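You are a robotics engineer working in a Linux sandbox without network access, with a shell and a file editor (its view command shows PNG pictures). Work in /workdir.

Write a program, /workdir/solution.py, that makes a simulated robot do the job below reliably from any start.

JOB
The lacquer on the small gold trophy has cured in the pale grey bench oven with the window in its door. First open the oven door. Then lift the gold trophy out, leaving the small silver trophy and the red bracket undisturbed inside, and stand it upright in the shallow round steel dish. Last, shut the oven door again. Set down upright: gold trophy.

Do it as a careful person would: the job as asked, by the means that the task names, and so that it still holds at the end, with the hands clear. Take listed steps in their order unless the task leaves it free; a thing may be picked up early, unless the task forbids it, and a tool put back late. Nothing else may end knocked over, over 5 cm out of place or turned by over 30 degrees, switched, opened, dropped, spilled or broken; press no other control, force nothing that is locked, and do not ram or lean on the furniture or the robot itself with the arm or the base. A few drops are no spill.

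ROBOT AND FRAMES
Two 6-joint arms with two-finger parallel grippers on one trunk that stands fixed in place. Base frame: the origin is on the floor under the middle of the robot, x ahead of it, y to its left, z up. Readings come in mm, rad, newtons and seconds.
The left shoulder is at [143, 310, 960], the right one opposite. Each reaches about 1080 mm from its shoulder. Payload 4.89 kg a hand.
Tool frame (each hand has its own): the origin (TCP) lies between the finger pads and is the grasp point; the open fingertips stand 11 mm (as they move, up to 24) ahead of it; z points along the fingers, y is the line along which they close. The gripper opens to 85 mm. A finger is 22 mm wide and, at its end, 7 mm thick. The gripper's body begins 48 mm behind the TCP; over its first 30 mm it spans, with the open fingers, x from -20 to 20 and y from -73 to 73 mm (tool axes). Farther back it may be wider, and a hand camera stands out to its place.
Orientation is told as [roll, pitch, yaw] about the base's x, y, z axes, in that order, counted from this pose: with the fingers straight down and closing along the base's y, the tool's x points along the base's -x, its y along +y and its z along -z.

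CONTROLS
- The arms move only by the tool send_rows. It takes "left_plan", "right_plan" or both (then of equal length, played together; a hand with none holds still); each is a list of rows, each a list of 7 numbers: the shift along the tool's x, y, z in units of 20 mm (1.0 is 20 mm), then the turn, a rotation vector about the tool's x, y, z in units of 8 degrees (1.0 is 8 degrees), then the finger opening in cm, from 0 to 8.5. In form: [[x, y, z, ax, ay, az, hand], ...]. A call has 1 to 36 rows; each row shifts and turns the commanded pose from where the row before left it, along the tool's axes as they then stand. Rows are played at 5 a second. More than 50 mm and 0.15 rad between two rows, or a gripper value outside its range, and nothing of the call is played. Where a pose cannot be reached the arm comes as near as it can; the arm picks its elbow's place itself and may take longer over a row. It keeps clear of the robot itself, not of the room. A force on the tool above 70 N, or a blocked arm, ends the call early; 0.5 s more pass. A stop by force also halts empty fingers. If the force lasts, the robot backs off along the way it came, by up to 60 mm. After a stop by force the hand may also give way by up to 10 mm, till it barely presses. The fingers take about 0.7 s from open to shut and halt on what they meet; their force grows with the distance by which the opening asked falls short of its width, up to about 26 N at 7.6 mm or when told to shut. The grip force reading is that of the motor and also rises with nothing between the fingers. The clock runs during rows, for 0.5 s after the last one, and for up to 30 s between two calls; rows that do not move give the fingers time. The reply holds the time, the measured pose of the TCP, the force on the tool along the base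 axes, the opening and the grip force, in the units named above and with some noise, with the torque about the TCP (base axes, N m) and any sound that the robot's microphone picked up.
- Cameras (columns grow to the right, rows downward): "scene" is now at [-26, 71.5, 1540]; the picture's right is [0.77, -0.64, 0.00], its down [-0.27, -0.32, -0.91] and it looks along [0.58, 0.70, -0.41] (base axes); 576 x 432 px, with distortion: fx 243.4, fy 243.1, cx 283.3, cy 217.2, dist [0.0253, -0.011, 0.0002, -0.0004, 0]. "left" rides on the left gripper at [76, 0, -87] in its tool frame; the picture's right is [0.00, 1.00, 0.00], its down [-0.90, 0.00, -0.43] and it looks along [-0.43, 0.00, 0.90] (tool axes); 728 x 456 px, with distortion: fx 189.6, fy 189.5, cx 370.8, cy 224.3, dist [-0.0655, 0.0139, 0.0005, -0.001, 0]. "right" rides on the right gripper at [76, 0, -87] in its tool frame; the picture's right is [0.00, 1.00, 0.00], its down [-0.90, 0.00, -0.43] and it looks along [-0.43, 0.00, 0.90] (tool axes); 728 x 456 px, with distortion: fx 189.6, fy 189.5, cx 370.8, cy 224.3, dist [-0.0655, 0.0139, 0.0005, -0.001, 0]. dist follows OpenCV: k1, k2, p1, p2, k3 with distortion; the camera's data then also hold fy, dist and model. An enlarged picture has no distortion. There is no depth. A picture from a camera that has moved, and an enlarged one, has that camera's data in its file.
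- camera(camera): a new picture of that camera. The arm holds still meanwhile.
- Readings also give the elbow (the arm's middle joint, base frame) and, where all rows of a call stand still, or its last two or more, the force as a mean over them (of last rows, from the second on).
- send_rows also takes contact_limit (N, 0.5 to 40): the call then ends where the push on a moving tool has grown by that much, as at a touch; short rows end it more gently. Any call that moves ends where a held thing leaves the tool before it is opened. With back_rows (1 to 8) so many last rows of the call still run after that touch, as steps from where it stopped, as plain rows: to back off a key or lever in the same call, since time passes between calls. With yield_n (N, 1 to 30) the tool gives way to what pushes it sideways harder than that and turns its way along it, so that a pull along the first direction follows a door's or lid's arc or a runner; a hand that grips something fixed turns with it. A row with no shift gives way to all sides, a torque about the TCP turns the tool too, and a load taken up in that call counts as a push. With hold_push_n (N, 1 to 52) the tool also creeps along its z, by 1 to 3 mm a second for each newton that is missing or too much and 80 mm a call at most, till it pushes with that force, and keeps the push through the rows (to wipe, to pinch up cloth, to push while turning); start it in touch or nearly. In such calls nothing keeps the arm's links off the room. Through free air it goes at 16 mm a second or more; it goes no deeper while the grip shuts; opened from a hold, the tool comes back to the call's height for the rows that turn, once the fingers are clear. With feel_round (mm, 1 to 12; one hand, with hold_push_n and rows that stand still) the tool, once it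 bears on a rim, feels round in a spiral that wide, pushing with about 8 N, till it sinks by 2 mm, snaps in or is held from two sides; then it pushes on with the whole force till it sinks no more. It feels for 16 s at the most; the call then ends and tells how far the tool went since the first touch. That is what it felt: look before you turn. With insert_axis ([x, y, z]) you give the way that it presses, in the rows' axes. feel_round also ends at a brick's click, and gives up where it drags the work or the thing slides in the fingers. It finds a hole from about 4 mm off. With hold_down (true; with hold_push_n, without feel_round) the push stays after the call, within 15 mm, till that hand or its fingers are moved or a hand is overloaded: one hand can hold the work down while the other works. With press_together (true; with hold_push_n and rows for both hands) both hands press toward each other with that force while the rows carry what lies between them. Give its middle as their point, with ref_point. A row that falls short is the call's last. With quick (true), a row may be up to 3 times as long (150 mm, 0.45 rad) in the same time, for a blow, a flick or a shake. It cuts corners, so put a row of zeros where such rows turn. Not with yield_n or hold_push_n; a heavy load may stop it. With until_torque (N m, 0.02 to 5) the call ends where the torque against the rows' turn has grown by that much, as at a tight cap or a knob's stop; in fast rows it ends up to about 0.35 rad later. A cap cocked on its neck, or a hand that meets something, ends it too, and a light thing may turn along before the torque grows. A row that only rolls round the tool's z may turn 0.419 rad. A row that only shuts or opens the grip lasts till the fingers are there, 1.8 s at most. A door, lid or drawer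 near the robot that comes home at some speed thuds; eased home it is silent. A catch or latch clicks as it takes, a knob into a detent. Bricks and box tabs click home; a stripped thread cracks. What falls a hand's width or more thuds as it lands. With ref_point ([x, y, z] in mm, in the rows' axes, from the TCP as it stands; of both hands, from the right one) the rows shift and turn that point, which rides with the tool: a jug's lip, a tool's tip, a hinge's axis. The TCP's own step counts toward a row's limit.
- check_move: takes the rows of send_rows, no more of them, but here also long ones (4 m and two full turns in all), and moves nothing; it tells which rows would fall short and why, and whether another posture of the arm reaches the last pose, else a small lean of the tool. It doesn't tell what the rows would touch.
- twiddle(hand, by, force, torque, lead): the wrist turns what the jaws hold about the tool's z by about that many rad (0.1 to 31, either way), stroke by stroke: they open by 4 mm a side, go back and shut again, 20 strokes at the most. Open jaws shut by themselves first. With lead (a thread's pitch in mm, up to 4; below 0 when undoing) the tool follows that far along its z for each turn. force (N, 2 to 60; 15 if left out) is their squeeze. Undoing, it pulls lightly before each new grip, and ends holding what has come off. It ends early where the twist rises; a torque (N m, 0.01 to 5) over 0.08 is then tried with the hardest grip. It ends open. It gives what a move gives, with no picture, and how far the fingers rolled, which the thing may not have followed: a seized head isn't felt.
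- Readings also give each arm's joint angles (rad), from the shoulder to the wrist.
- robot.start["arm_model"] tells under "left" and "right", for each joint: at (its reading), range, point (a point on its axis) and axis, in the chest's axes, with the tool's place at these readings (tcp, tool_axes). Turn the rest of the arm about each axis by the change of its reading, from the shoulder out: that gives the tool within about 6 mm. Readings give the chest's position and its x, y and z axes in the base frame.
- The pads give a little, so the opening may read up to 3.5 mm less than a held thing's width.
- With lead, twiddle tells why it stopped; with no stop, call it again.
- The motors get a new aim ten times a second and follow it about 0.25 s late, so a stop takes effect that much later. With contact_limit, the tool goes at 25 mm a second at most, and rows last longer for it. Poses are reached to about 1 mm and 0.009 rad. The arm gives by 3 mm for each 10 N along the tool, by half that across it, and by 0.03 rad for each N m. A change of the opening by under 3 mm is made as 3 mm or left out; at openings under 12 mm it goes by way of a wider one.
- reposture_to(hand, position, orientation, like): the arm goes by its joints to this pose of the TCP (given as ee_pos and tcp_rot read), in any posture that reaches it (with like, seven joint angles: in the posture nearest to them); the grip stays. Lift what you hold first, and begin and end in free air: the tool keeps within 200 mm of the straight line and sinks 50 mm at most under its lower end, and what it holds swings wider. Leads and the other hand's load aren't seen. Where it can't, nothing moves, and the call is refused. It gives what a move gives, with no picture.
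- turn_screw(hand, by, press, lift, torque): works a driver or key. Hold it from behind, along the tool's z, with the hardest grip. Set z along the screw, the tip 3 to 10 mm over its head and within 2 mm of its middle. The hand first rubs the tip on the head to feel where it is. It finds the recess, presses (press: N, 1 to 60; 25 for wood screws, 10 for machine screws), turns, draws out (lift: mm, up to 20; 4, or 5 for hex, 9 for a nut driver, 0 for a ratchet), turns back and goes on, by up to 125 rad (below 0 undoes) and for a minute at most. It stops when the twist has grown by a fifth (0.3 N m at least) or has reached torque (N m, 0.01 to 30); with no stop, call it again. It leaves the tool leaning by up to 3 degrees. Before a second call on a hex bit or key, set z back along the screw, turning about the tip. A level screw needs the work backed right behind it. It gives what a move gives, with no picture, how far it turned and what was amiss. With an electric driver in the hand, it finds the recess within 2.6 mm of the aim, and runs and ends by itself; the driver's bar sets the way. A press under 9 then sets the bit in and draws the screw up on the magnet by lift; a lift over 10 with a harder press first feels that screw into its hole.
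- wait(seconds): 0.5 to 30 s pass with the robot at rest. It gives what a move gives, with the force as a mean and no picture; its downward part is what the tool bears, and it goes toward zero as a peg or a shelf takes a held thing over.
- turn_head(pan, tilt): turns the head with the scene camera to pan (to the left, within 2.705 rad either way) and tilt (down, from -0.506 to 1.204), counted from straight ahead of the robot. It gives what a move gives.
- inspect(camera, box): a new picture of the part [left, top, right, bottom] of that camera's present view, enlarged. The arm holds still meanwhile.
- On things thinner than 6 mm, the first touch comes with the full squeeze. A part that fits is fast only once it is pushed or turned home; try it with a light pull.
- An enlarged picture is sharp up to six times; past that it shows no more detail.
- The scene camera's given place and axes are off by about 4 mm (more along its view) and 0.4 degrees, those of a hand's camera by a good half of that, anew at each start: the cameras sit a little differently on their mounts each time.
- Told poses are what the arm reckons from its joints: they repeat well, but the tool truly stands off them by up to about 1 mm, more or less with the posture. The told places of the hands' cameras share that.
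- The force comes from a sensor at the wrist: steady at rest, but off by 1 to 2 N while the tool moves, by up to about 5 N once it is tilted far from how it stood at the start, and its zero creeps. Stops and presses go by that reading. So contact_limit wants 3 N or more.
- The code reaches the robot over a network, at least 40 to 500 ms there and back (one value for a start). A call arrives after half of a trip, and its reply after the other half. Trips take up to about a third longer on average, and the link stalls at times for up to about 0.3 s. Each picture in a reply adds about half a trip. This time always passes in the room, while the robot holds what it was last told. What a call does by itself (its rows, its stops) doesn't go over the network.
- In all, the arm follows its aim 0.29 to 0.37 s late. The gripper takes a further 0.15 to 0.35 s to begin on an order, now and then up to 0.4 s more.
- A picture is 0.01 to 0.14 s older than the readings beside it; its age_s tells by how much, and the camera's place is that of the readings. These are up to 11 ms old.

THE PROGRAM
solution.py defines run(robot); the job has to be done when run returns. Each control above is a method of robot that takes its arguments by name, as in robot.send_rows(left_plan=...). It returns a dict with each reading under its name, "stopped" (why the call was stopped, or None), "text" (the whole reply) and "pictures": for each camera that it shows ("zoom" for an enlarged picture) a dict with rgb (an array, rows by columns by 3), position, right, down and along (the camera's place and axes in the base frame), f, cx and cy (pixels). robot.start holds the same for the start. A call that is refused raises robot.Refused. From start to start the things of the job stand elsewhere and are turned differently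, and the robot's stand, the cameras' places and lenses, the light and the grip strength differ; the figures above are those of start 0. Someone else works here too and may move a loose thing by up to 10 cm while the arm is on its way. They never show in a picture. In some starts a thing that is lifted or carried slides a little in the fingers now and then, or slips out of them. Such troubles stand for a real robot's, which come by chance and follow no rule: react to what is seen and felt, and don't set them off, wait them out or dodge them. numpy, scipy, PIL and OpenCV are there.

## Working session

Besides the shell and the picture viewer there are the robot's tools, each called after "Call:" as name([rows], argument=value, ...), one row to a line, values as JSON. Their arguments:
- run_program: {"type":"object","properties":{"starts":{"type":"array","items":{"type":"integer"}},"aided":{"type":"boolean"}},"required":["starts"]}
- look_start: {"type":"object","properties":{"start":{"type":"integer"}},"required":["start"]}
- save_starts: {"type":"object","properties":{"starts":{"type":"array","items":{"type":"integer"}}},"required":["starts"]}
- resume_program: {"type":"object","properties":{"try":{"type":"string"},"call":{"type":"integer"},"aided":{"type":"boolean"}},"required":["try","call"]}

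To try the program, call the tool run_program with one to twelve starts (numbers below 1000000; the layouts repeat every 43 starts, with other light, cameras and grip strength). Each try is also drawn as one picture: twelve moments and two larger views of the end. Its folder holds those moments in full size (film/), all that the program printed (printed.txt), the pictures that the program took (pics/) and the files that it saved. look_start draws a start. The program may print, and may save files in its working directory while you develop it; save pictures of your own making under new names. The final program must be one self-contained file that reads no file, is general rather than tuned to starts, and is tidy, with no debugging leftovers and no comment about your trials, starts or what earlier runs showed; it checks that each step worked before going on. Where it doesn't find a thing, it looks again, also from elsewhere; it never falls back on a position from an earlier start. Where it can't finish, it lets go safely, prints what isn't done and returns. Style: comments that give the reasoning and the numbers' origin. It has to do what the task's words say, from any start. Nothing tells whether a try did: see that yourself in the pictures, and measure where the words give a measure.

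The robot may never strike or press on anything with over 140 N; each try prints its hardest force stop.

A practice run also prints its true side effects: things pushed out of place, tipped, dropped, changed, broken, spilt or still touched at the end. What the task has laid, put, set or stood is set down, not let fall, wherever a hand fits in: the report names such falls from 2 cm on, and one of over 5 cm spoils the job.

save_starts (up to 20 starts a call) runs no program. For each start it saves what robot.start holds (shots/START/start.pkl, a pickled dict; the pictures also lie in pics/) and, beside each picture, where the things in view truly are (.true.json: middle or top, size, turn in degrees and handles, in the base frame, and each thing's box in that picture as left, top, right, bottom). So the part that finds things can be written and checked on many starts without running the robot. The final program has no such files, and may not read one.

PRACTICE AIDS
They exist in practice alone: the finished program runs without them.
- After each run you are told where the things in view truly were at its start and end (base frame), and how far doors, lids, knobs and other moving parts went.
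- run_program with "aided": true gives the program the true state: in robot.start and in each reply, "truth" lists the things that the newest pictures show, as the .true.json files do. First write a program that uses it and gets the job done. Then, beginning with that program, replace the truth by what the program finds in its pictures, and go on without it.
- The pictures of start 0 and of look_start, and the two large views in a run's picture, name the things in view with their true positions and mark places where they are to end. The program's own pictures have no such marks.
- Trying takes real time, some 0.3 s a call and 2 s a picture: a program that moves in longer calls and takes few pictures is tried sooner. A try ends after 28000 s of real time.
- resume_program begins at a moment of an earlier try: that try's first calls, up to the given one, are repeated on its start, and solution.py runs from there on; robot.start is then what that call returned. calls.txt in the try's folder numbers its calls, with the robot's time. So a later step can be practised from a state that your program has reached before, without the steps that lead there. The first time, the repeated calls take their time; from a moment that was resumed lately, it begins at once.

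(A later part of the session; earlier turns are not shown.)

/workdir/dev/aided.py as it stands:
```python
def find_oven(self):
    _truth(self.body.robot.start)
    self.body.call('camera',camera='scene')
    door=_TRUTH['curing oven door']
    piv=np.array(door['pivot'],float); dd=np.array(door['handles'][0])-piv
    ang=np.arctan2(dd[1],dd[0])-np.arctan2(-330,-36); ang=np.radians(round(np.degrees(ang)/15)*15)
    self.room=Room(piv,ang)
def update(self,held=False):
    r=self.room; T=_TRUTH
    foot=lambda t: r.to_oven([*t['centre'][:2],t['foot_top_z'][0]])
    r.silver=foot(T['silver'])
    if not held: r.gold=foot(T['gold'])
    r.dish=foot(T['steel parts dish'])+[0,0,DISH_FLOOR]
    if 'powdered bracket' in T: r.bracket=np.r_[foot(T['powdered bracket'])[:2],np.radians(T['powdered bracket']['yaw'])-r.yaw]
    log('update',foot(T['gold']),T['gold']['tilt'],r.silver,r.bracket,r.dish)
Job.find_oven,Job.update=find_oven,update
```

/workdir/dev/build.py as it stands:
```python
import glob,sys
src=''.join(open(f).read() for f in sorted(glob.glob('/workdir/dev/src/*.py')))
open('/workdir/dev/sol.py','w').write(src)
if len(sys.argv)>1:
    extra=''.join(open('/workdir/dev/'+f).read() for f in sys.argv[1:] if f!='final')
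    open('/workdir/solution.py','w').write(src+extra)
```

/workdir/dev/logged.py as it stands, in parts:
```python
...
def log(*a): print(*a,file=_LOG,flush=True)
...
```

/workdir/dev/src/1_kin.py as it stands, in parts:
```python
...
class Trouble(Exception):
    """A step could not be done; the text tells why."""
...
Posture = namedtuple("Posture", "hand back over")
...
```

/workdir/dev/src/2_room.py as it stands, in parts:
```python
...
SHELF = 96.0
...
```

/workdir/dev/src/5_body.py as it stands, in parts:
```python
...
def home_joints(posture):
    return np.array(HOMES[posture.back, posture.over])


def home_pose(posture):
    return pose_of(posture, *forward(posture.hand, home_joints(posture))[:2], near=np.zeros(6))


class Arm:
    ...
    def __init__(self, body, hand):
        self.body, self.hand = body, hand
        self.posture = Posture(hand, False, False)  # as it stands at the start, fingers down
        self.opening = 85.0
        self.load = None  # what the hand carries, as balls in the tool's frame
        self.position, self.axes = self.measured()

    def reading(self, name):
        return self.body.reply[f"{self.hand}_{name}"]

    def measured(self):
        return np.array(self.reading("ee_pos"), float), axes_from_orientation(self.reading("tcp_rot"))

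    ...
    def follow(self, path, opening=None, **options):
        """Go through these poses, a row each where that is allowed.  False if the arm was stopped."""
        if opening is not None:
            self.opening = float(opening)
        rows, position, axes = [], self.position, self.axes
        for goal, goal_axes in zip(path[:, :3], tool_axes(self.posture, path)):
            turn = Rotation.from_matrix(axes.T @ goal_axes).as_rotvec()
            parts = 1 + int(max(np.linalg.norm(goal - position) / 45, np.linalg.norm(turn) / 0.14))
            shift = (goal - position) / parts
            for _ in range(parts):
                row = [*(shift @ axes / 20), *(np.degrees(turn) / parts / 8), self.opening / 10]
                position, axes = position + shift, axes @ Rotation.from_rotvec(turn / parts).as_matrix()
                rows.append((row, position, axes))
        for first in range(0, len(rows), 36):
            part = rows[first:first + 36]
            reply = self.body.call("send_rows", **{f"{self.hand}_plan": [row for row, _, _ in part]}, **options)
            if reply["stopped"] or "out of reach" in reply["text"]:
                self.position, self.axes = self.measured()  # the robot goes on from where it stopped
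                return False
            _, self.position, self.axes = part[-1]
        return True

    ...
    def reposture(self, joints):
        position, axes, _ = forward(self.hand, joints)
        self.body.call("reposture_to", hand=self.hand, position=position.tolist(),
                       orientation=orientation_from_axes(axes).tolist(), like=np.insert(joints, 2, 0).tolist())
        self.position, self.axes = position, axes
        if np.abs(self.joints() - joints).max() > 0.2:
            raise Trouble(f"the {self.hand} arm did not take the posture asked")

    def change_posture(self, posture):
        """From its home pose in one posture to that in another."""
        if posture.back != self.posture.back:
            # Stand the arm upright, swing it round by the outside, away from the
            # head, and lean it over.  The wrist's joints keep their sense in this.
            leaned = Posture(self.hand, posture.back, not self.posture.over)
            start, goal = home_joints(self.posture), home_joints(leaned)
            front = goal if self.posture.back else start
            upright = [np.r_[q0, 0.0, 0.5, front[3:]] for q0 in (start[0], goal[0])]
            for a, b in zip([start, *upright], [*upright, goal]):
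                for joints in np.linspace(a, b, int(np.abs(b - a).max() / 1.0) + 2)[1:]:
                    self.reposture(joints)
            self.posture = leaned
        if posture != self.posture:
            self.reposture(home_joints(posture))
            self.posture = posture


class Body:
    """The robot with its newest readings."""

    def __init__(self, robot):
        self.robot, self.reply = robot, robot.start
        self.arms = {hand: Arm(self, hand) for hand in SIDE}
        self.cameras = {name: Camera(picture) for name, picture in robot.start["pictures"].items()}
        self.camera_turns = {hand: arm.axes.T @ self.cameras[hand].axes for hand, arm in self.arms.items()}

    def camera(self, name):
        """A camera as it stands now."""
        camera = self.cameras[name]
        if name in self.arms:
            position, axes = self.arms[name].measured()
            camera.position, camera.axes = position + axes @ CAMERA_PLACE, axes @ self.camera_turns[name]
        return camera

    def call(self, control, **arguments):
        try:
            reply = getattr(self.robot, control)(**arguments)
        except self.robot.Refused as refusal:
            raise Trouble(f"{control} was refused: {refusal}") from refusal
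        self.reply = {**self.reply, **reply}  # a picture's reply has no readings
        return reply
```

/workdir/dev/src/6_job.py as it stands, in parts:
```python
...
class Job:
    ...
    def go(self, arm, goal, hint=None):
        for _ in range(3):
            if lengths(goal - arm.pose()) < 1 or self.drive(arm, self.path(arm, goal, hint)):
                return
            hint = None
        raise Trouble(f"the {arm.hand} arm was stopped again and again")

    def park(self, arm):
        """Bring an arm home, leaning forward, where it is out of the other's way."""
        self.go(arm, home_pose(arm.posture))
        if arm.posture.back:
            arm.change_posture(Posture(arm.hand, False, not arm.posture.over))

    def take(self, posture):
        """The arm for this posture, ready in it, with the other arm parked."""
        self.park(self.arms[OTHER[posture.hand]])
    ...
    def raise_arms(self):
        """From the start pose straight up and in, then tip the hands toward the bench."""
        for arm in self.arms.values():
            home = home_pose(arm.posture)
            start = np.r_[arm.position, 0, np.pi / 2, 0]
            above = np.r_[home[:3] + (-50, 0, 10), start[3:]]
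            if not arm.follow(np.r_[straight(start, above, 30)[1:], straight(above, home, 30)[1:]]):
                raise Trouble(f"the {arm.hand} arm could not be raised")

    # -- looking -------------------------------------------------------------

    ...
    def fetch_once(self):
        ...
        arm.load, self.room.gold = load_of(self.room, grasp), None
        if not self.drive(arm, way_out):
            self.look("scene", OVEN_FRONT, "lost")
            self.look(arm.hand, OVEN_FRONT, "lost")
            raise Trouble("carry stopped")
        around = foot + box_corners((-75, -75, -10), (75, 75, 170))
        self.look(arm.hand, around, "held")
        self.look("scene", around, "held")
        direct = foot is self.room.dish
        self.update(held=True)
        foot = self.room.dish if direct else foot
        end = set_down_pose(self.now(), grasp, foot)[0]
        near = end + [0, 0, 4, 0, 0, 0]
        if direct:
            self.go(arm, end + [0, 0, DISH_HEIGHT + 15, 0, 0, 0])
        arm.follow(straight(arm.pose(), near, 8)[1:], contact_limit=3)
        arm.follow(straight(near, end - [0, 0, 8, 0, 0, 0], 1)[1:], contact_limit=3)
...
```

```bash
cd /workdir && grep -v "^update" runs/027_start49/log.txt | cut -c1-130 | sed -n '1,62p'; echo ...;  grep -v "^update" runs/027_start49/log.txt | cut -c1-130 | tail -12; echo; grep -v "^update" runs/027_start63/log.txt | cut -c1-130 | tail -28
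```

```text
  #1 4s l send n15  [ 448.4  271.7 1370.8] F [1.4, -2.2, -0.7] w 85.3  
  #2 7s r send n15  [ 448.9 -272.3 1371.3] F [0.1, 2.3, -1.4] w 85.3  
  #4 look scene shut
 path ends [70.4 78.6] [140 120] n14 room 70.4 0.1s
  #5 12s l send n13  [ 561.8   96.9 1220.4] F [2.4, -2.8, -1.9] w 85.3  
  #6 look left shut
 path ends [78.6 50.1] [120 140] n15 room 50.1 0.1s
  #7 18s l send n28  [ 644.4   79.9 1189.7] F [1.5, -2.5, -0.9] w 85.3  
  #8 look left shut
  #9 22s l send n3  [ 644.3   79.9 1189.7] F [1.5, -2.5, -0.6] w 29.9  
 path ends [50.1  9.7] [140  10] n26 room 8.6 0.7s
  #10 28s l send n25  [ 817.3  -69.4 1082.3] F [2.2, -2.6, -0.6] w 29.9  
  #11 30s l send n3  [ 816.8  -70.7 1082.7] F [2.5, -5.5, -0.7] w 9.7  
  #12 38s l send n36  [ 521.3  244.2 1083.2] F [3.6, -2.6, 0.7] w 9.7  
  #13 40s l send n10  [ 552.8  400.7 1083.4] F [4.5, -3.4, 4.7] w 9.7  
  #14 42s l send n3  [ 552.9  400.8 1083.4] F [1.5, -1.7, -2.3] w 29.9  
 path ends [ 9.7 47.8] [ 11 137] n44 room 7.7 1.5s
  #15 52s l send n36  [ 585.7   81.2 1077.5] F [2.8, -2.3, -2.3] w 29.9  
  #16 54s l send n7  [ 731.2   11.2 1141. ] F [1.9, -2.9, -1.0] w 29.9  
  #17 look left front
  #18 look left inside
 path ends [47.8 35.6] [137  44] n17 room 35.6 0.4s
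  #19 61s l send n30  [ 664.9  217.  1211.7] F [1.9, -2.9, -1.6] w 29.9  
  #20 look left front
  #21 look left inside
 path ends [35.6 70.4] [ 44 140] n14 room 35.6 0.1s
  #22 65s l send n13  [ 447.4  272.8 1370.2] F [2.1, -2.5, -1.0] w 29.9  
 path ends [70.4 82.5] [140   3] n18 room 70.4 0.1s
  #23 69s r send n17  [ 762.3 -105.6 1172.1] F [1.2, 1.9, -1.3] w 85.3  
  #24 look right front
  #25 look right inside
 path ends [82.5 35.2] [  3 137] n17 room 35.2 0.1s
  #26 76s r send n31  [ 700.5  120.8 1183.4] F [1.3, 1.9, -1.5] w 85.3  
  #27 look right front
  #28 look right inside
 path ends [35.2 70.4] [137 140] n21 room 35.2 0.1s
  #29 81s r send n20  [ 448.4 -272.8 1370.1] F [0.6, 2.4, -1.3] w 85.3  
  #30 look scene front
  #31 look scene ground
PLAN L u y 36 p 17 r 179 h 65 s18 w61 [  60. -270.   96.]
 path ends [70.4  4.9] [140  28] n38 room 4.9 1.0s
 path ends [4.8 9. ] [50 79] n27 room 4.8 0.8s
  #32 91s l send n3  [ 447.4  272.6 1370.3] F [1.5, -2.3, -1.1] w 61.2  
 path ends [70.4  4.9] [140  28] n36 room 4.9 1.0s
  #33 98s l send n25  [ 803.   108.  1111.1] F [1.1, -2.0, -0.5] w 61.2  
  #34 look left near
 path ends [43.2  4.9] [140  28] n16 room 4.9 0.7s
  #35 100s l send n5  [ 900.5  127.1 1067.8] F [0.2, -2.3, 0.6] w 61.2  
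  #36 look left near
 path ends [34.4  4.9] [139  28] n13 room 4.9 0.7s
  #37 103s l send n4  [ 973.4  151.9 1047.4] F [-0.7, -2.3, 0.6] w 61.2  
  #38 look left near
 path ends [25.5  4.9] [45 28] n11 room 4.9 0.6s
  #39 105s l send n6  [1008.7  164.4 1063.2] F [-0.7, -2.2, 0.8] w 61.2  
  #40 107s l send n4 cl [1022.6  169.6 1066.7] F [-0.5, -2.3, 0.9] w 61.2  
  #41 109s l send n3  [1022.5  169.2 1066.5] F [-0.4, -2.2, 0.8] w 40.3  
  #42 look left gripped
 path ends [4.8 9. ] [81 80] n35 room 4.8 1.0s
  #43 113s l send n13 cl [ 987.5  169.8 1076.3] F [-0.4, -1.5, -1.9] w 40.3  
  #44 118s l send n24  [ 895.    -8.9 1076.1] F [1.8, -2.3, -3.5] w 40.3  
  #45 look left held
  #46 look scene held
...
  #116 253s r send n17  [ 447.6 -271.2 1371.7] F [0.4, 1.9, -1.8] w 85.0  
  #117 look scene stood
  #118 256s l send n3  [ 448.7  269.9 1372.2] F [1.7, -2.1, -0.8] w 30.2  
 path ends [70.4  9.7] [140  11] n33 room 8.4 1.6s
  #119 265s l send n32  [ 552.9  399.1 1085.1] F [2.1, -1.4, -1.9] w 30.2  
  #120 267s l send n3  [ 553.4  400.  1084.8] F [3.6, -2.5, -2.1] w 9.4  
  #121 274s l send n36  [ 766.4  -60.5 1085. ] F [2.0, -0.6, 3.4] w 9.4  
  #122 277s l send n10  [ 822.4  -70.7 1085. ] F [14.5, -5.8, 3.6] w 9.4  heard: click
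  #123 280s l send n3  [ 823.1  -70.8 1085. ] F [1.5, -2.1, -1.1] w 29.9  
 path ends [ 9.7 70.4] [ 10 140] n35 room 8.5 1.0s
  #124 288s l send n34  [ 448.   270.3 1371.7] F [2.0, -2.6, -1.0] w 29.9  
  #125 look scene end

  #56 157s r send n13 cl [ 850.6  -44.2 1050.7] F [-2.4, -1.0, 1.0] w 36.8 STOP stopped in row 13 (right hand): the force on the t
  #57 159s r send n3  [ 850.6  -44.3 1050.8] F [-2.1, -1.5, 0.7] w 65.9  
 path ends [14.3 91.9] [  0 140] n36 room 14.3 1.1s
  #58 162s r send n6  [ 759.7  -36.5 1103.4] F [-1.5, -1.3, 0.1] w 65.9  
  #59 look right stood
 path ends [27.8 91.9] [144 140] n30 room 27.8 0.1s
  #60 169s r send n29  [ 625.9 -341.6 1697.5] F [-1.7, 1.8, 2.0] w 65.9  
  #61 look scene stood
PLAN R u y-37 p 30 r  -0 h 94 s 7 w80 [-101. -444.    4.]
 path ends [70.4 17.4] [140   3] n24 room 17.3 0.8s
 path ends [ 9.1 18.5] [80 78] n16 room 9.1 0.7s
  #62 174s r repo n0  [ 362.  -455.2 1970.9] F [-3.5, 4.3, 1.7] w 65.9  
  #63 176s r repo n0  [ -29.  -647.5 1956.7] F [-5.2, 2.8, -0.6] w 65.9  
  #64 178s r repo n0  [-261.2 -744.8 1668.6] F [-3.1, 0.8, -1.9] w 65.9  
  #65 180s r repo n0  [ 113.1 -873.  1669.1] F [-3.6, -0.8, -1.4] w 65.9  
  #66 182s r repo n0  [ 446.7 -660.6 1668.8] F [-3.1, 0.1, 0.9] w 65.9  
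  #67 184s r repo n0  [ 490.4 -267.7 1668.9] F [-2.3, 3.2, 2.3] w 65.9  
  #68 186s r repo n0  [ 447.6 -272.2 1371.7] F [-1.9, 0.9, 2.2] w 65.9  
  #69 189s l send n3  [ 448.7  272.3 1370.3] F [0.5, -2.1, -0.6] w 30.0  
 path ends [70.4  9.7] [140  11] n33 room 8.4 1.2s
  #70 198s l send n32  [ 503.   350.5 1081.9] F [-0.9, -2.2, -0.7] w 30.0  
  #71 200s l send n3  [ 502.6  351.  1081.6] F [-3.0, -0.5, -1.1] w 9.7  
  #72 208s l send n36  [ 714.7 -109.7 1082.1] F [-0.6, 0.6, 0.4] w 9.7  
  #73 211s l send n10  [ 767.1 -119.8 1082.1] F [3.2, -1.3, 2.0] w 9.7  heard: click
  #74 213s l send n3  [ 767.2 -119.8 1082.1] F [-0.3, -2.6, -1.2] w 30.0  
 path ends [ 9.7 70.4] [ 10 140] n34 room 8.6 1.0s
  #75 221s l send n33  [ 448.8  272.8 1369.2] F [0.4, -2.4, -0.8] w 30.0  
  #76 look scene end
```

```bash
cd /workdir && grep -rh "commanded pose now" runs/*/printed.txt runs/*/log.txt 2>/dev/null | sed 's/.*stopped in row/stopped in row/' | awk '{print length($0), $0}' | sort -rn | head -2 | cut -c1-600; grep -rh -e "passed its limit" -e "was blocked" runs/*/printed.txt runs/*/log.txt 2>/dev/null | sed 's/.*stopped in row/stopped in row/' | awk '{print length($0), $0}' | sort -rn | head -4 | cut -c1-600
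```

```text
168 stopped in row 3 (right hand): the force on the tool changed by as much as was asked; the commanded pose now lies on the row's line, as far along as the tool got t 38.8
163 stopped in row 3 (right hand): the force on the tool changed by as much as was asked; the commanded pose now lies on the row's line, as far along as the tool got"]
168 stopped in row 4 (right hand): the force on the tool passed its limit at 70 N (the readings are from after the stop); the commanded pose is now the measured one t 145.8
162 stopped in row 4 (right hand): the force on the tool passed its limit at 70 N (the readings are from after the stop); the commanded pose is now the measured one']
150 right at [ 916.8  -98.4 1071.8] err [ -6.2 -18.4 -18.2] ang 0.014 F [3.4, 1.0, 4.3] w 0.0 31.0 stop ): the arm was blocked (forearm on somethi t 113.8
150 right at [ 914.2  -78.  1088.1] err [ -8.8   2.  -46.9] ang 0.007 F [3.4, 1.0, 4.5] w 0.0 31.2 stop ): the arm was blocked (forearm on somethi t 106.0
```

```bash
cd /workdir && python3 - <<'E'
p='dev/src/5_body.py'
s=open(p).read()
a=s.index('    def change_posture'); b=s.index('class Body')
s=s[:a]+'''    def change_posture(self, posture):
        """From its home pose in one posture to that in another.

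        The arm stands upright, swings round by the outside, away from the head,
        flips its wrist up there, and leans over again.
        """
        def upright(posture):
            front = Posture(self.hand, False, posture.over != posture.back)  # the same sense of the wrist
            return np.r_[home_joints(posture)[0], 0.0, 0.5, home_joints(front)[3:]]

        stages = [home_joints(self.posture), upright(self.posture), upright(posture), home_joints(posture)]
        for start, goal, steps in zip(stages, stages[1:], (2, 5, 2)):  # an odd number skips the straight wrist
            for joints in np.linspace(start, goal, steps + 1)[1:]:
                self.reposture(joints)
        self.posture = posture


'''+s[b:]
s=s.replace('''                self.position, self.axes = self.measured()  # the robot goes on from where it stopped
''','''                self.position, self.axes = self.measured()  # the robot goes on from where it stopped
                self.adrift = True
''')
s=s.replace('''        self.position, self.axes = self.measured()

    def reading''','''        self.position, self.axes = self.measured()
        self.adrift = True  # the commanded pose is known only as well as the arm reached it

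    def reading''')
s=s.replace('''        self.position, self.axes = position, axes
        if np.abs''','''        self.position, self.axes, self.adrift = position, axes, False
        if np.abs''')
open(p,'w').write(s)
p='dev/src/6_job.py'
s=open(p).read()
s=s.replace('''        self.go(arm, home_pose(arm.posture))
        if arm.posture.back:
            arm.change_posture(Posture(arm.hand, False, not arm.posture.over))
''','''        self.go(arm, home_pose(arm.posture))
        if arm.posture.back:
            arm.change_posture(Posture(arm.hand, False, False))
        if arm.adrift:
            arm.reposture(home_joints(arm.posture))
''')
s=s.replace('''                raise Trouble(f"the {arm.hand} arm could not be raised")
''','''                raise Trouble(f"the {arm.hand} arm could not be raised")
            arm.reposture(home_joints(arm.posture))
''')
s=s.replace("direct = foot is self.room.dish","direct = foot[2] < SHELF / 2")
open(p,'w').write(s)
E
python3 dev/build.py logged.py aided.py
```

```text
(no output)
```

Call:
run_program(starts=[43,46,47,51,53,55,58,59], aided=true)

```text
start 43: the program crashed; ended at 80 s after 32 calls; force stops 0; side effects: none; picture: runs/028_start43/film.png
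truly, at the start (base frame, mm): curing oven door middle [555.0, 598.0, 1074.0], turned to 0.0 degrees (shut 0.0, open 110.0); trophy middle [638.0, 697.0, 1048.0], turned -138.0 degrees; steel parts dish middle [708.0, 326.0, 913.0], turned -77.0 degrees; trophy middle [727.0, 696.0, 1048.0], turned 154.0 degrees; powdered bracket middle [603.0, 796.0, 1018.0], turned 44.0 degrees
truly, at the end (base frame, mm): curing oven door middle [373.0, 542.0, 1074.0], turned to 63.6 degrees (shut 0.0, open 110.0); trophy middle [638.0, 697.0, 1048.0], turned -138.0 degrees; steel parts dish middle [708.0, 326.0, 913.0], turned -77.0 degrees; trophy middle [727.0, 696.0, 1048.0], turned 154.0 degrees; powdered bracket middle [603.0, 796.0, 1018.0], turned 44.0 degrees
truly, parts that move: curing oven door turns from 0 (shut) to 110 (open) degrees: 0 at the start, 0 to 63.6 on the way, 63.6 at the end; curing oven heat dial turns from 0 (shut) to 90 (open) degrees: 0 at the start, 0 to 0 on the way, 0 at the end; curing oven start button slides from 0 (shut) to 5 (open) mm: -0 at the start, -0 to -0 on the way, -0 at the end; curing oven stop button slides from 0 (shut) to 5 (open) mm: -0 at the start, -0 to -0 on the way, -0 at the end; curing oven fan turns from 0 (shut) to 360 (open) degrees: 0 at the start, 0 to 0 on the way, 0 at the end
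NOT DONE: the left arm was stopped again and again
Traceback (most recent call last):
  File "solution.py", line 1111, in run
    Job(robot).run()
    ~~~~~~~~~~~~~~^^
  File "solution.py", line 1106, in run
    self.park(self.swing_door(0.0))
              ~~~~~~~~~~~~~~~^^^^^
  File "solution.py", line 1021, in swing_door
    self.go(arm, swing.poses[0])
    ~~~~~~~^^^^^^^^^^^^^^^^^^^^^
  File "solution.py", line 950, in go
    raise Trouble(f"the {arm.hand} arm was stopped again and again")
<run_path>.Trouble: the left arm was stopped again and again

start 46: the program crashed; ended at 166 s after 57 calls; force stops 4, the hardest at 110 N; side effects: trophy tipped; oven door is still touched; trophy was dropped, not set down; picture: runs/028_start46/film.png
truly, at the start (base frame, mm): curing oven door middle [865.0, 80.0, 1074.0], turned to 0.0 degrees (shut 0.0, open 110.0); trophy middle [927.0, 174.0, 1048.0], turned 30.0 degrees; steel parts dish middle [757.0, -392.0, 913.0], turned -16.0 degrees; trophy middle [922.0, 95.0, 1048.0], turned -37.0 degrees; powdered bracket middle [1022.0, -15.0, 1018.0], turned -152.0 degrees
truly, at the end (base frame, mm): curing oven door middle [722.0, 136.0, 1074.0], turned to 50.5 degrees (shut 0.0, open 110.0); trophy middle [861.0, 92.0, 919.0], turned -88.0 degrees; steel parts dish middle [757.0, -392.0, 913.0], turned -16.0 degrees; trophy middle [922.0, 95.0, 1048.0], turned -37.0 degrees; powdered bracket middle [1022.0, -15.0, 1018.0], turned -152.0 degrees; curing oven heat dial middle [868.0, -175.0, 1100.0], turned to 0.0 degrees (shut 0.0, open 90.0); curing oven start button middle [871.0, -150.0, 960.0], slid to -0.0 (shut 0.0, open 5.0); curing oven stop button middle [871.0, -200.0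, 960.0], slid to -0.0 (shut 0.0, open 5.0)
truly, parts that move: curing oven door turns from 0 (shut) to 110 (open) degrees: 0 at the start, 0 to 108.7 on the way, 50.5 at the end; curing oven heat dial turns from 0 (shut) to 90 (open) degrees: 0 at the start, 0 to 0 on the way, 0 at the end; curing oven start button slides from 0 (shut) to 5 (open) mm: -0 at the start, -0 to -0 on the way, -0 at the end; curing oven stop button slides from 0 (shut) to 5 (open) mm: -0 at the start, -0 to -0 on the way, -0 at the end; curing oven fan turns from 0 (shut) to 360 (open) degrees: 0 at the start, 0 to 0 on the way, 0 at the end
NOT DONE: carry stopped
Traceback (most recent call last):
  File "solution.py", line 1111, in run
    Job(robot).run()
    ~~~~~~~~~~~~~~^^
  File "solution.py", line 1106, in run
    self.park(self.swing_door(0.0))
    ~~~~~~~~~^^^^^^^^^^^^^^^^^^^^^^
  File "solution.py", line 954, in park
    self.go(arm, home_pose(arm.posture))
    ~~~~~~~^^^^^^^^^^^^^^^^^^^^^^^^^^^^^
  File "solution.py", line 950, in go
    raise Trouble(f"the {arm.hand} arm was stopped again and again")
<run_path>.Trouble: the left arm was stopped again and again

start 47: the program ran to its end; ended at 307 s after 86 calls; force stops 0; side effects: none; picture: runs/028_start47/film.png
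truly, at the start (base frame, mm): curing oven door middle [815.0, 30.0, 1074.0], turned to 0.0 degrees (shut 0.0, open 110.0); trophy middle [983.0, 117.0, 1048.0], turned 29.0 degrees; steel parts dish middle [728.0, -285.0, 913.0], turned 67.0 degrees; trophy middle [867.0, 81.0, 1048.0], turned 178.0 degrees; powdered bracket middle [1041.0, -1.0, 1018.0], turned 126.0 degrees
truly, at the end (base frame, mm): curing oven door middle [815.0, 30.0, 1074.0], turned to -0.0 degrees (shut 0.0, open 110.0); trophy middle [724.0, -285.0, 956.0], turned 25.0 degrees; steel parts dish middle [728.0, -285.0, 913.0], turned 67.0 degrees; trophy middle [867.0, 81.0, 1048.0], turned 178.0 degrees; powdered bracket middle [1041.0, -1.0, 1018.0], turned 126.0 degrees
truly, parts that move: curing oven door turns from 0 (shut) to 110 (open) degrees: 0 at the start, 0 to 108.8 on the way, -0 at the end; curing oven heat dial turns from 0 (shut) to 90 (open) degrees: 0 at the start, 0 to 0 on the way, 0 at the end; curing oven start button slides from 0 (shut) to 5 (open) mm: -0 at the start, -0 to -0 on the way, -0 at the end; curing oven stop button slides from 0 (shut) to 5 (open) mm: -0 at the start, -0 to -0 on the way, -0 at the end; curing oven fan turns from 0 (shut) to 360 (open) degrees: 0 at the start, 0 to 0 on the way, 0 at the end; wing nuts drawer slides from 0 (shut) to 115 (open) mm: 0 at the start, 0 to 0 on the way, 0 at the end; axle nuts drawer slides from 0 (shut) to 115 (open) mm: 0 at the start, 0 to 0 on the way, 0 at the end; lock nuts drawer slides from 0 (shut) to 115 (open) mm: 0 at the start, 0 to 0 on the way, 0 at the end

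start 51: the program ran to its end; ended at 315 s after 75 calls; force stops 0; side effects: none; picture: runs/028_start51/film.png
truly, at the start (base frame, mm): curing oven door middle [765.0, 30.0, 1074.0], turned to 0.0 degrees (shut 0.0, open 110.0); trophy middle [829.0, 157.0, 1048.0], turned -167.0 degrees; steel parts dish middle [768.0, -465.0, 913.0], turned 158.0 degrees; trophy middle [834.0, 69.0, 1048.0], turned -89.0 degrees; powdered bracket middle [938.0, 38.0, 1018.0], turned 131.0 degrees; curing oven heat dial middle [768.0, -225.0, 1100.0], turned to 0.0 degrees (shut 0.0, open 90.0); curing oven start button middle [771.0, -200.0, 960.0], slid to -0.0 (shut 0.0, open 5.0); curing oven stop button middle [771.0, -250.0, 960.0], slid to -0.0 (shut 0.0, open 5.0)
truly, at the end (base frame, mm): curing oven door middle [765.0, 30.0, 1074.0], turned to 0.0 degrees (shut 0.0, open 110.0); trophy middle [829.0, 157.0, 1048.0], turned -167.0 degrees; steel parts dish middle [768.0, -465.0, 913.0], turned 158.0 degrees; trophy middle [834.0, 69.0, 1048.0], turned -89.0 degrees; powdered bracket middle [938.0, 38.0, 1018.0], turned 131.0 degrees; curing oven heat dial middle [768.0, -225.0, 1100.0], turned to 0.0 degrees (shut 0.0, open 90.0)
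truly, parts that move: curing oven door turns from 0 (shut) to 110 (open) degrees: 0 at the start, 0 to 108.8 on the way, 0 at the end; curing oven heat dial turns from 0 (shut) to 90 (open) degrees: 0 at the start, 0 to 0 on the way, 0 at the end; curing oven start button slides from 0 (shut) to 5 (open) mm: -0 at the start, -0 to -0 on the way, -0 at the end; curing oven stop button slides from 0 (shut) to 5 (open) mm: -0 at the start, -0 to -0 on the way, -0 at the end; curing oven fan turns from 0 (shut) to 360 (open) degrees: 0 at the start, 0 to 0 on the way, 0 at the end

start 53: the program ran to its end; ended at 301 s after 106 calls; force stops 0; side effects: trophy was pushed out of place; picture: runs/028_start53/film.png
truly, at the start (base frame, mm): curing oven door middle [765.0, 30.0, 1074.0], turned to 0.0 degrees (shut 0.0, open 110.0); trophy middle [983.0, -85.0, 1048.0], turned 68.0 degrees; steel parts dish middle [653.0, -272.0, 913.0], turned 133.0 degrees; trophy middle [886.0, -49.0, 1048.0], turned -92.0 degrees; powdered bracket middle [906.0, 59.0, 1018.0], turned 37.0 degrees
truly, at the end (base frame, mm): curing oven door middle [765.0, 30.0, 1074.0], turned to 0.0 degrees (shut 0.0, open 110.0); trophy middle [653.0, -272.0, 956.0], turned 84.0 degrees; steel parts dish middle [653.0, -272.0, 913.0], turned 133.0 degrees; trophy middle [863.0, -46.0, 1048.0], turned -164.0 degrees; powdered bracket middle [906.0, 59.0, 1018.0], turned 37.0 degrees; curing oven heat dial middle [768.0, -225.0, 1100.0], turned to 0.0 degrees (shut 0.0, open 90.0)
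truly, parts that move: curing oven door turns from 0 (shut) to 110 (open) degrees: 0 at the start, 0 to 108.8 on the way, 0 at the end; curing oven heat dial turns from 0 (shut) to 90 (open) degrees: 0 at the start, 0 to 0 on the way, 0 at the end; curing oven start button slides from 0 (shut) to 5 (open) mm: -0 at the start, -0 to -0 on the way, -0 at the end; curing oven stop button slides from 0 (shut) to 5 (open) mm: -0 at the start, -0 to -0 on the way, -0 at the end; curing oven fan turns from 0 (shut) to 360 (open) degrees: 0 at the start, 0 to 0 on the way, 0 at the end; wing nuts drawer slides from 0 (shut) to 115 (open) mm: 0 at the start, 0 to 0 on the way, 0 at the end; dome nuts drawer slides from 0 (shut) to 115 (open) mm: 0 at the start, 0 to 0 on the way, 0 at the end; spoke nuts drawer slides from 0 (shut) to 115 (open) mm: 0 at the start, 0 to 0 on the way, 0 at the end

start 55: the program ran to its end; ended at 216 s after 73 calls; force stops 0; side effects: none; picture: runs/028_start55/film.png
truly, at the start (base frame, mm): curing oven door middle [715.0, 30.0, 1074.0], turned to 0.0 degrees (shut 0.0, open 110.0); trophy middle [782.0, 146.0, 1048.0], turned 137.0 degrees; steel parts dish middle [809.0, -377.0, 913.0], turned 28.0 degrees; trophy middle [874.0, -81.0, 1048.0], turned 37.0 degrees; powdered bracket middle [826.0, 55.0, 1018.0], turned -11.0 degrees; curing oven heat dial middle [718.0, -225.0, 1100.0], turned to 0.0 degrees (shut 0.0, open 90.0)
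truly, at the end (base frame, mm): curing oven door middle [715.0, 30.0, 1074.0], turned to -0.0 degrees (shut 0.0, open 110.0); trophy middle [810.0, -377.0, 956.0], turned 106.0 degrees; steel parts dish middle [809.0, -377.0, 913.0], turned 28.0 degrees; trophy middle [874.0, -81.0, 1048.0], turned 37.0 degrees; powdered bracket middle [826.0, 55.0, 1018.0], turned -11.0 degrees; curing oven heat dial middle [718.0, -225.0, 1100.0], turned to 0.0 degrees (shut 0.0, open 90.0)
truly, parts that move: curing oven door turns from 0 (shut) to 110 (open) degrees: 0 at the start, 0 to 108.8 on the way, -0 at the end; curing oven heat dial turns from 0 (shut) to 90 (open) degrees: 0 at the start, 0 to 0 on the way, 0 at the end; curing oven start button slides from 0 (shut) to 5 (open) mm: -0 at the start, -0 to -0 on the way, -0 at the end; curing oven stop button slides from 0 (shut) to 5 (open) mm: -0 at the start, -0 to -0 on the way, -0 at the end; curing oven fan turns from 0 (shut) to 360 (open) degrees: 0 at the start, 0 to 0 on the way, 0 at the end; paint shaker start button slides from 0 (shut) to 5 (open) mm: -0 at the start, -0 to -0 on the way, -0 at the end; paint shaker stop button slides from 0 (shut) to 5 (open) mm: -0 at the start, -0 to -0 on the way, -0 at the end; shaker cradle slides from -15 (shut) to 15 (open) mm: -0 at the start, -0 to -0 on the way, -0 at the end

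start 58: the program ran to its end; ended at 293 s after 105 calls; force stops 0; side effects: none; picture: runs/028_start58/film.png
truly, at the start (base frame, mm): curing oven door middle [765.0, -20.0, 1074.0], turned to 0.0 degrees (shut 0.0, open 110.0); trophy middle [1006.0, 89.0, 1048.0], turned -70.0 degrees; steel parts dish middle [715.0, -335.0, 913.0], turned 113.0 degrees; trophy middle [856.0, -85.0, 1048.0], turned 153.0 degrees; powdered bracket middle [975.0, -121.0, 1018.0], turned 135.0 degrees
truly, at the end (base frame, mm): curing oven door middle [765.0, -20.0, 1074.0], turned to -0.0 degrees (shut 0.0, open 110.0); trophy middle [716.0, -334.0, 956.0], turned -94.0 degrees; steel parts dish middle [715.0, -335.0, 913.0], turned 113.0 degrees; trophy middle [856.0, -85.0, 1048.0], turned 153.0 degrees; powdered bracket middle [975.0, -121.0, 1018.0], turned 135.0 degrees; curing oven heat dial middle [768.0, -275.0, 1100.0], turned to 0.0 degrees (shut 0.0, open 90.0)
truly, parts that move: curing oven door turns from 0 (shut) to 110 (open) degrees: 0 at the start, 0 to 108.9 on the way, -0 at the end; curing oven heat dial turns from 0 (shut) to 90 (open) degrees: 0 at the start, 0 to 0 on the way, 0 at the end; curing oven start button slides from 0 (shut) to 5 (open) mm: -0 at the start, -0 to -0 on the way, -0 at the end; curing oven stop button slides from 0 (shut) to 5 (open) mm: -0 at the start, -0 to -0 on the way, -0 at the end; curing oven fan turns from 0 (shut) to 360 (open) degrees: 0 at the start, 0 to 0 on the way, 0 at the end; axle nuts drawer slides from 0 (shut) to 115 (open) mm: 0 at the start, 0 to 0 on the way, 0 at the end; wing nuts drawer slides from 0 (shut) to 115 (open) mm: 0 at the start, 0 to 0 on the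 way, 0 at the end; lock nuts drawer slides from 0 (shut) to 115 (open) mm: 0 at the start, 0 to 0 on the way, 0 at the end

start 59: the program ran to its end; ended at 182 s after 58 calls; force stops 0; side effects: trophy tipped; trophy on the floor; picture: runs/028_start59/film.png
truly, at the start (base frame, mm): curing oven door middle [815.0, -21.0, 1074.0], turned to 0.0 degrees (shut 0.0, open 110.0); trophy middle [871.0, 107.0, 1048.0], turned -160.0 degrees; steel parts dish middle [706.0, -383.0, 913.0], turned 66.0 degrees; trophy middle [943.0, -85.0, 1048.0], turned 97.0 degrees; powdered bracket middle [1031.0, 22.0, 1018.0], turned -4.0 degrees; curing oven heat dial middle [818.0, -275.0, 1100.0], turned to 0.0 degrees (shut 0.0, open 90.0); curing oven stop button middle [821.0, -300.0, 960.0], slid to -0.0 (shut 0.0, open 5.0); curing oven start button middle [821.0, -250.0, 960.0], slid to -0.0 (shut 0.0, open 5.0)
truly, at the end (base frame, mm): curing oven door middle [815.0, -21.0, 1074.0], turned to -0.0 degrees (shut 0.0, open 110.0); trophy middle [289.0, -38.0, 19.0], turned -105.0 degrees; steel parts dish middle [706.0, -383.0, 913.0], turned 66.0 degrees; trophy middle [943.0, -85.0, 1048.0], turned 97.0 degrees; powdered bracket middle [1031.0, 22.0, 1018.0], turned -4.0 degrees
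truly, parts that move: curing oven door turns from 0 (shut) to 110 (open) degrees: 0 at the start, 0 to 109 on the way, -0 at the end; curing oven heat dial turns from 0 (shut) to 90 (open) degrees: 0 at the start, 0 to 0 on the way, 0 at the end; curing oven stop button slides from 0 (shut) to 5 (open) mm: -0 at the start, -0 to -0 on the way, -0 at the end; curing oven start button slides from 0 (shut) to 5 (open) mm: -0 at the start, -0 to -0 on the way, -0 at the end; curing oven fan turns from 0 (shut) to 360 (open) degrees: 0 at the start, 0 to 0 on the way, 0 at the end; paint shaker start button slides from 0 (shut) to 5 (open) mm: -0 at the start, -0 to -0 on the way, -0 at the end; paint shaker stop button slides from 0 (shut) to 5 (open) mm: -0 at the start, -0 to -0 on the way, -0 at the end
NOT DONE: carry stopped
```

```bash
cd /workdir; cat > dev/lg.sh <<'E'
#!/bin/bash
# brief log of runs
for d in "$@"; do echo "== $d"; grep -e STOP -e PLAN -e ^update -e heard -e "out of reach" -e " n3 " -e "leant" $d/log.txt | awk '/ n3 /&&!/STOP/{ w=$NF; if (w<31||w>47) next } {print}' | sed 's/stopped in row \([0-9]*\) ([a-z]* hand): the force on the tool changed.*/touch row \1/' | uniq | cut -c1-200; cat $d/printed.txt | tail -5; done
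E
dev/lg.sh runs/028*
```

```text
== runs/028_start43
  #26 68s l send n15 cl [ 273.5  409.7 1084.9] F [-1.5, -1.1, 1.1] w 29.9  left hand out of reach, approached as far as the arm can: row 6 (row 6: the arm would meet the robot's body; short by 7.0 mm 
  #27 70s l send n9 cl [ 273.5  409.7 1084.9] F [-1.4, -1.1, 1.0] w 29.9  left hand out of reach, approached as far as the arm can: row 1 (row 1: the arm would meet the robot's body; short by 4.0 mm a
  #28 73s l send n8 cl [ 273.5  409.7 1084.9] F [-1.6, -1.2, 0.9] w 29.9  left hand out of reach, approached as far as the arm can: row 1 (row 1: the arm would meet the robot's body; short by 4.0 mm a
  #30 77s l send n6 cl [ 273.5  409.7 1084.9] F [-1.6, -1.0, 1.0] w 29.9  left hand out of reach, approached as far as the arm can: row 2 (row 2: the arm would meet the robot's body; short by 3.0 mm a
  #31 79s l send n6 cl [ 273.5  409.7 1084.9] F [-1.7, -1.1, 1.0] w 29.9  left hand out of reach, approached as far as the arm can: row 2 (row 2: the arm would meet the robot's body; short by 3.0 mm a
  #32 80s l send n6 cl [ 273.5  409.7 1084.9] F [-1.6, -1.1, 1.1] w 29.9  left hand out of reach, approached as far as the arm can: row 2 (row 2: the arm would meet the robot's body; short by 3.0 mm a
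    self.go(arm, swing.poses[0])
    ~~~~~~~^^^^^^^^^^^^^^^^^^^^^
  File "solution.py", line 950, in go
    raise Trouble(f"the {arm.hand} arm was stopped again and again")
<run_path>.Trouble: the left arm was stopped again and again
== runs/028_start46
update [ 74. -86.  96.] 0 [  69. -165.   96.] [ 169.  -275.    -2.7] [ -96. -652.    4.]
PLAN R u y 21 p 30 r  -4 h105 s11 w66 [ -96. -652.    4.]
update [ 74. -86.  96.] 0 [  69. -165.   96.] [ 169.  -275.    -2.7] [ -96. -652.    4.]
  #42 123s r send n3  [ 918.1  169.9 1105.9] F [1.0, 0.4, 1.3] w 44.8  
  #45 129s r send n24  [ 821.   127.9 1140.1] F [1.5, 0.7, 0.6] w 0.0 STOP stopped in row 5 (right hand): the held thing left the tool; the commanded pose is now the measured one 
  #53 159s l send n36  [ 715.1  -40.6 1082.8] F [-3.4, 3.3, 3.2] w 9.6 STOP stopped in row 36 (left hand): the force on the tool passed its limit at 84 N (the readings are from after the stop); the co
  #55 163s l send n18  [ 638.2   27.9 1126.2] F [0.8, -1.8, 0.0] w 38.7 STOP stopped in row 7 (left hand): the force on the tool passed its limit at 110 N (the readings are from after the stop); the c
  #56 164s l send n15  [ 607.4   56.6 1129. ] F [0.6, -1.7, 0.8] w 44.2 STOP stopped in row 4 (left hand): the force on the tool passed its limit at 102 N (the readings are from after the stop); the c
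  #57 166s l send n14  [ 576.7   81.6 1132. ] F [-6.9, -7.1, -3.6] w 30.7 STOP stopped in row 4 (left hand): the force on the tool passed its limit at 97 N (the readings are from after the stop); the 
    self.go(arm, home_pose(arm.posture))
    ~~~~~~~^^^^^^^^^^^^^^^^^^^^^^^^^^^^^
  File "solution.py", line 950, in go
    raise Trouble(f"the {arm.hand} arm was stopped again and again")
<run_path>.Trouble: the left arm was stopped again and again
== runs/028_start47
update [180. -93.  96.] 0 [  64. -129.   96.] [ 238.  -211.     2.2] [ -75. -495.    4.]
PLAN RBu y 47 p 12 r   1 h105 s 8 w73 [  60. -270.   96.]
PLAN R u y  5 p 20 r  12 h 98 s19 w64 [ -75. -495.    4.]
update [180. -93.  96.] 0 [  64. -129.   96.] [ 238.  -211.     2.2] [ -75. -495.    4.]
  #62 227s r send n3  [ 966.4  114.4 1101.4] F [-1.1, -1.5, 3.8] w 46.9  
  #65 239s r send n3 cl [ 931.8  100.1 1126.4] F [-1.0, -1.4, 2.3] w 46.9  
update [ -77. -494.   45.] 2 [  64. -129.   96.] [ 238.  -211.     2.2] [ -75. -495.    4.]
  #72 262s r send n13 cl [ 710.4 -286.3 1009.8] F [-1.9, -1.3, 4.1] w 46.5 STOP touch row 8
  #83 296s l send n10  [ 766.1 -119.7 1081.9] F [-2.5, 0.9, 2.7] w 9.6  heard: click
== runs/028_start51
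update [ 76. -53.  96.] 0 [  81. -141.   96.] [ 185.  -172.     2.3] [  15. -675.    4.]
PLAN L u y 67 p 16 r  -3 h106 s15 w85 [  60. -270.   96.]
update [ 76. -53.  96.] 0 [  81. -141.   96.] [ 185.  -172.     2.3] [  15. -675.    4.]
  #39 132s l send n36  [ 779.9  118.9 1117.5] F [-2.0, 1.7, -1.3] w 85.1  left hand out of reach, approached as far as the arm can: row 33 (row 33: the arm would meet the robot's body; short by 5.0 mm
update [ 76. -53.  96.] 0 [  81. -141.   96.] [ 185.  -172.     2.3] [  15. -675.    4.]
PLAN L u y 67 p 17 r  -3 h105 s14 w80 [  60. -270.   96.]
update [ 76. -53.  96.] 0 [  81. -141.   96.] [ 185.  -172.     2.3] [  15. -675.    4.]
  #47 176s l send n30  [ 771.8  114.  1110.7] F [-1.4, 1.6, -1.6] w 79.9  left hand out of reach, approached as far as the arm can: row 11 (row 11: the arm would meet the robot's body; short by 3.0 mm
update [ 76. -53.  96.] 0 [  81. -141.   96.] [ 185.  -172.     2.3] [  15. -675.    4.]
PLAN L u y 67 p 17 r  -3 h105 s14 w84 [  60. -270.   96.]
update [ 76. -53.  96.] 0 [  81. -141.   96.] [ 185.  -172.     2.3] [  15. -675.    4.]
  #57 226s l send n21  [ 784.7  131.4 1114.5] F [-1.9, 1.6, -1.4] w 84.1  left hand out of reach, approached as far as the arm can: row 16 (row 16: the arm would meet the robot's body; short by 6.0 mm
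update [ 76. -53.  96.] 0 [  81. -141.   96.] [ 185.  -172.     2.3] [  15. -675.    4.]
PLAN L u y 67 p 17 r  -5 h104 s14 w70 [  60. -270.   96.]
update [ 76. -53.  96.] 0 [  81. -141.   96.] [ 185.  -172.     2.3] [  15. -675.    4.]
  #65 271s l send n28  [ 776.7  127.4 1113.4] F [-2.0, 2.2, -1.5] w 70.0  left hand out of reach, approached as far as the arm can: row 20 (row 20: the arm would meet the robot's body; short by 5.0 mm
update [ 76. -53.  96.] 0 [  81. -141.   96.] [ 185.  -172.     2.3] [  15. -675.    4.]
  #72 304s l send n10  [ 716.7 -120.  1083.1] F [-4.8, 0.5, 1.0] w 9.5  heard: click
== runs/028_start53
update [ 230. -295.   96.] 0 [ 133. -259.   96.] [ 153.  -151.     0.6] [-100. -482.    4.]
PLAN RBu y-42 p 10 r  -3 h110 s16 w68 [  60. -230.   96.]
update [ 230. -295.   96.] 0 [ 133. -259.   96.] [ 153.  -151.     0.6] [-100. -482.    4.]
  #52 163s r send n3  [ 971.8  -74.6 1108.3] F [-0.8, 1.5, -0.2] w 46.4  
update [  59. -229.  105.] 2 [ 110. -256.   96.] [ 153.  -151.     0.6] [-100. -482.    4.]
  #62 193s r send n13 cl [ 801.3   -9.  1108.4] F [-0.6, 2.1, 0.2] w 46.4 STOP touch row 8
update [  59. -227.   96.] 0 [ 110. -256.   96.] [ 153.  -151.     0.6] [-100. -482.    4.]
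PLAN R u y-13 p 31 r   0 h 97 s 4 w85 [-100. -482.    4.]
update [  59. -227.   96.] 0 [ 110. -256.   96.] [ 153.  -151.     0.6] [-100. -482.    4.]
  #85 244s r send n3  [ 808.1  -16.1 1095.8] F [0.1, 1.2, -0.3] w 45.6  
update [-100. -482.   45.] 1 [ 110. -256.   96.] [ 153.  -151.     0.6] [-100. -482.    4.]
  #92 256s r send n13 cl [ 649.8 -272.1 1004.5] F [0.3, 1.1, 0.1] w 44.8 STOP touch row 7
  #103 290s l send n10  [ 716.8 -119.8 1081.4] F [-3.4, -5.2, 3.3] w 9.6  heard: click
== runs/028_start55
update [ 79. -64.  96.] 0 [ 171. -291.   96.] [ 123.  -155.    -0.2] [ 106. -587.    4.]
PLAN R o y 46 p -1 r  -1 h 81 s14 w57 [ 106. -587.    4.]
update [ 79. -64.  96.] 0 [ 171. -291.   96.] [ 123.  -155.    -0.2] [ 106. -587.    4.]
  #52 150s r send n3  [ 772.5  135.8 1076.8] F [5.4, 1.0, 0.9] w 41.2  
update [ 106. -586.   46.] 0 [ 171. -291.   96.] [ 123.  -155.    -0.2] [ 106. -587.    4.]
  #59 166s r send n13 cl [ 796.3 -381.   984.7] F [6.0, 1.0, 2.4] w 41.2 STOP touch row 8
  #70 205s l send n10  [ 668.7 -120.1 1081.5] F [3.2, 2.1, 0.7] w 9.6  heard: click
== runs/028_start58
update [253. -71.  96.] 0 [ 103. -245.   96.] [ 222.  -281.     2.4] [ -38. -495.    4.]
PLAN RBo y 23 p-13 r   1 h102 s16 w51 [ 220. -130.   96.]
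update [253. -71.  96.] 0 [ 103. -245.   96.] [ 222.  -281.     2.4] [ -38. -495.    4.]
  #52 158s r send n3  [ 991.9   83.5 1093.8] F [0.8, -2.9, 2.7] w 43.6  
update [ 219. -132.  105.] 1 [ 103. -245.   96.] [ 222.  -281.     2.4] [ -38. -495.    4.]
  #59 168s r send n13 cl [ 957.5   30.6 1093.9] F [1.9, -2.3, 2.4] w 43.6 STOP touch row 8
update [ 219. -130.   96.] 0 [ 103. -245.   96.] [ 222.  -281.     2.4] [ -38. -495.    4.]
PLAN R u y -1 p 20 r  -1 h 80 s 7 w80 [ -38. -495.    4.]
update [ 219. -130.   96.] 0 [ 103. -245.   96.] [ 222.  -281.     2.4] [ -38. -495.    4.]
  #84 232s r send n3  [ 963.9   29.6 1078.6] F [1.6, -1.8, 1.3] w 41.6  
update [ -38. -494.   46.] 0 [ 103. -245.   96.] [ 222.  -281.     2.4] [ -38. -495.    4.]
  #91 247s r send n13 cl [ 707.3 -334.8  986.1] F [1.8, -1.8, 2.5] w 41.6 STOP touch row 8
  #102 282s l send n10  [ 717.5 -169.9 1081.8] F [-1.4, 1.6, -1.7] w 9.6  heard: click
== runs/028_start59
update [ 68. -53.  96.] 1 [ 140. -245.   96.] [ 228.  -138.    -0.1] [ -97. -543.    4.]
PLAN R u y 61 p 10 r 179 h 76 s18 w85 [ -97. -543.    4.]
update [ 68. -53.  96.] 1 [ 140. -245.   96.] [ 228.  -138.    -0.1] [ -97. -543.    4.]
  #43 127s r send n3  [ 862.5   91.6 1074.8] F [4.2, -2.5, 0.2] w 40.3  
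  #46 136s r send n25  [ 676.6 -280.6 1076.6] F [4.7, 0.2, 0.1] w 0.0 STOP stopped in row 21 (right hand): the held thing left the tool; the commanded pose is now the measured one heard: thud, thud
  #55 171s l send n10  [ 767.1 -170.1 1081.2] F [-1.1, 1.6, -0.7] w 9.5  heard: click
NOT DONE: carry stopped
```

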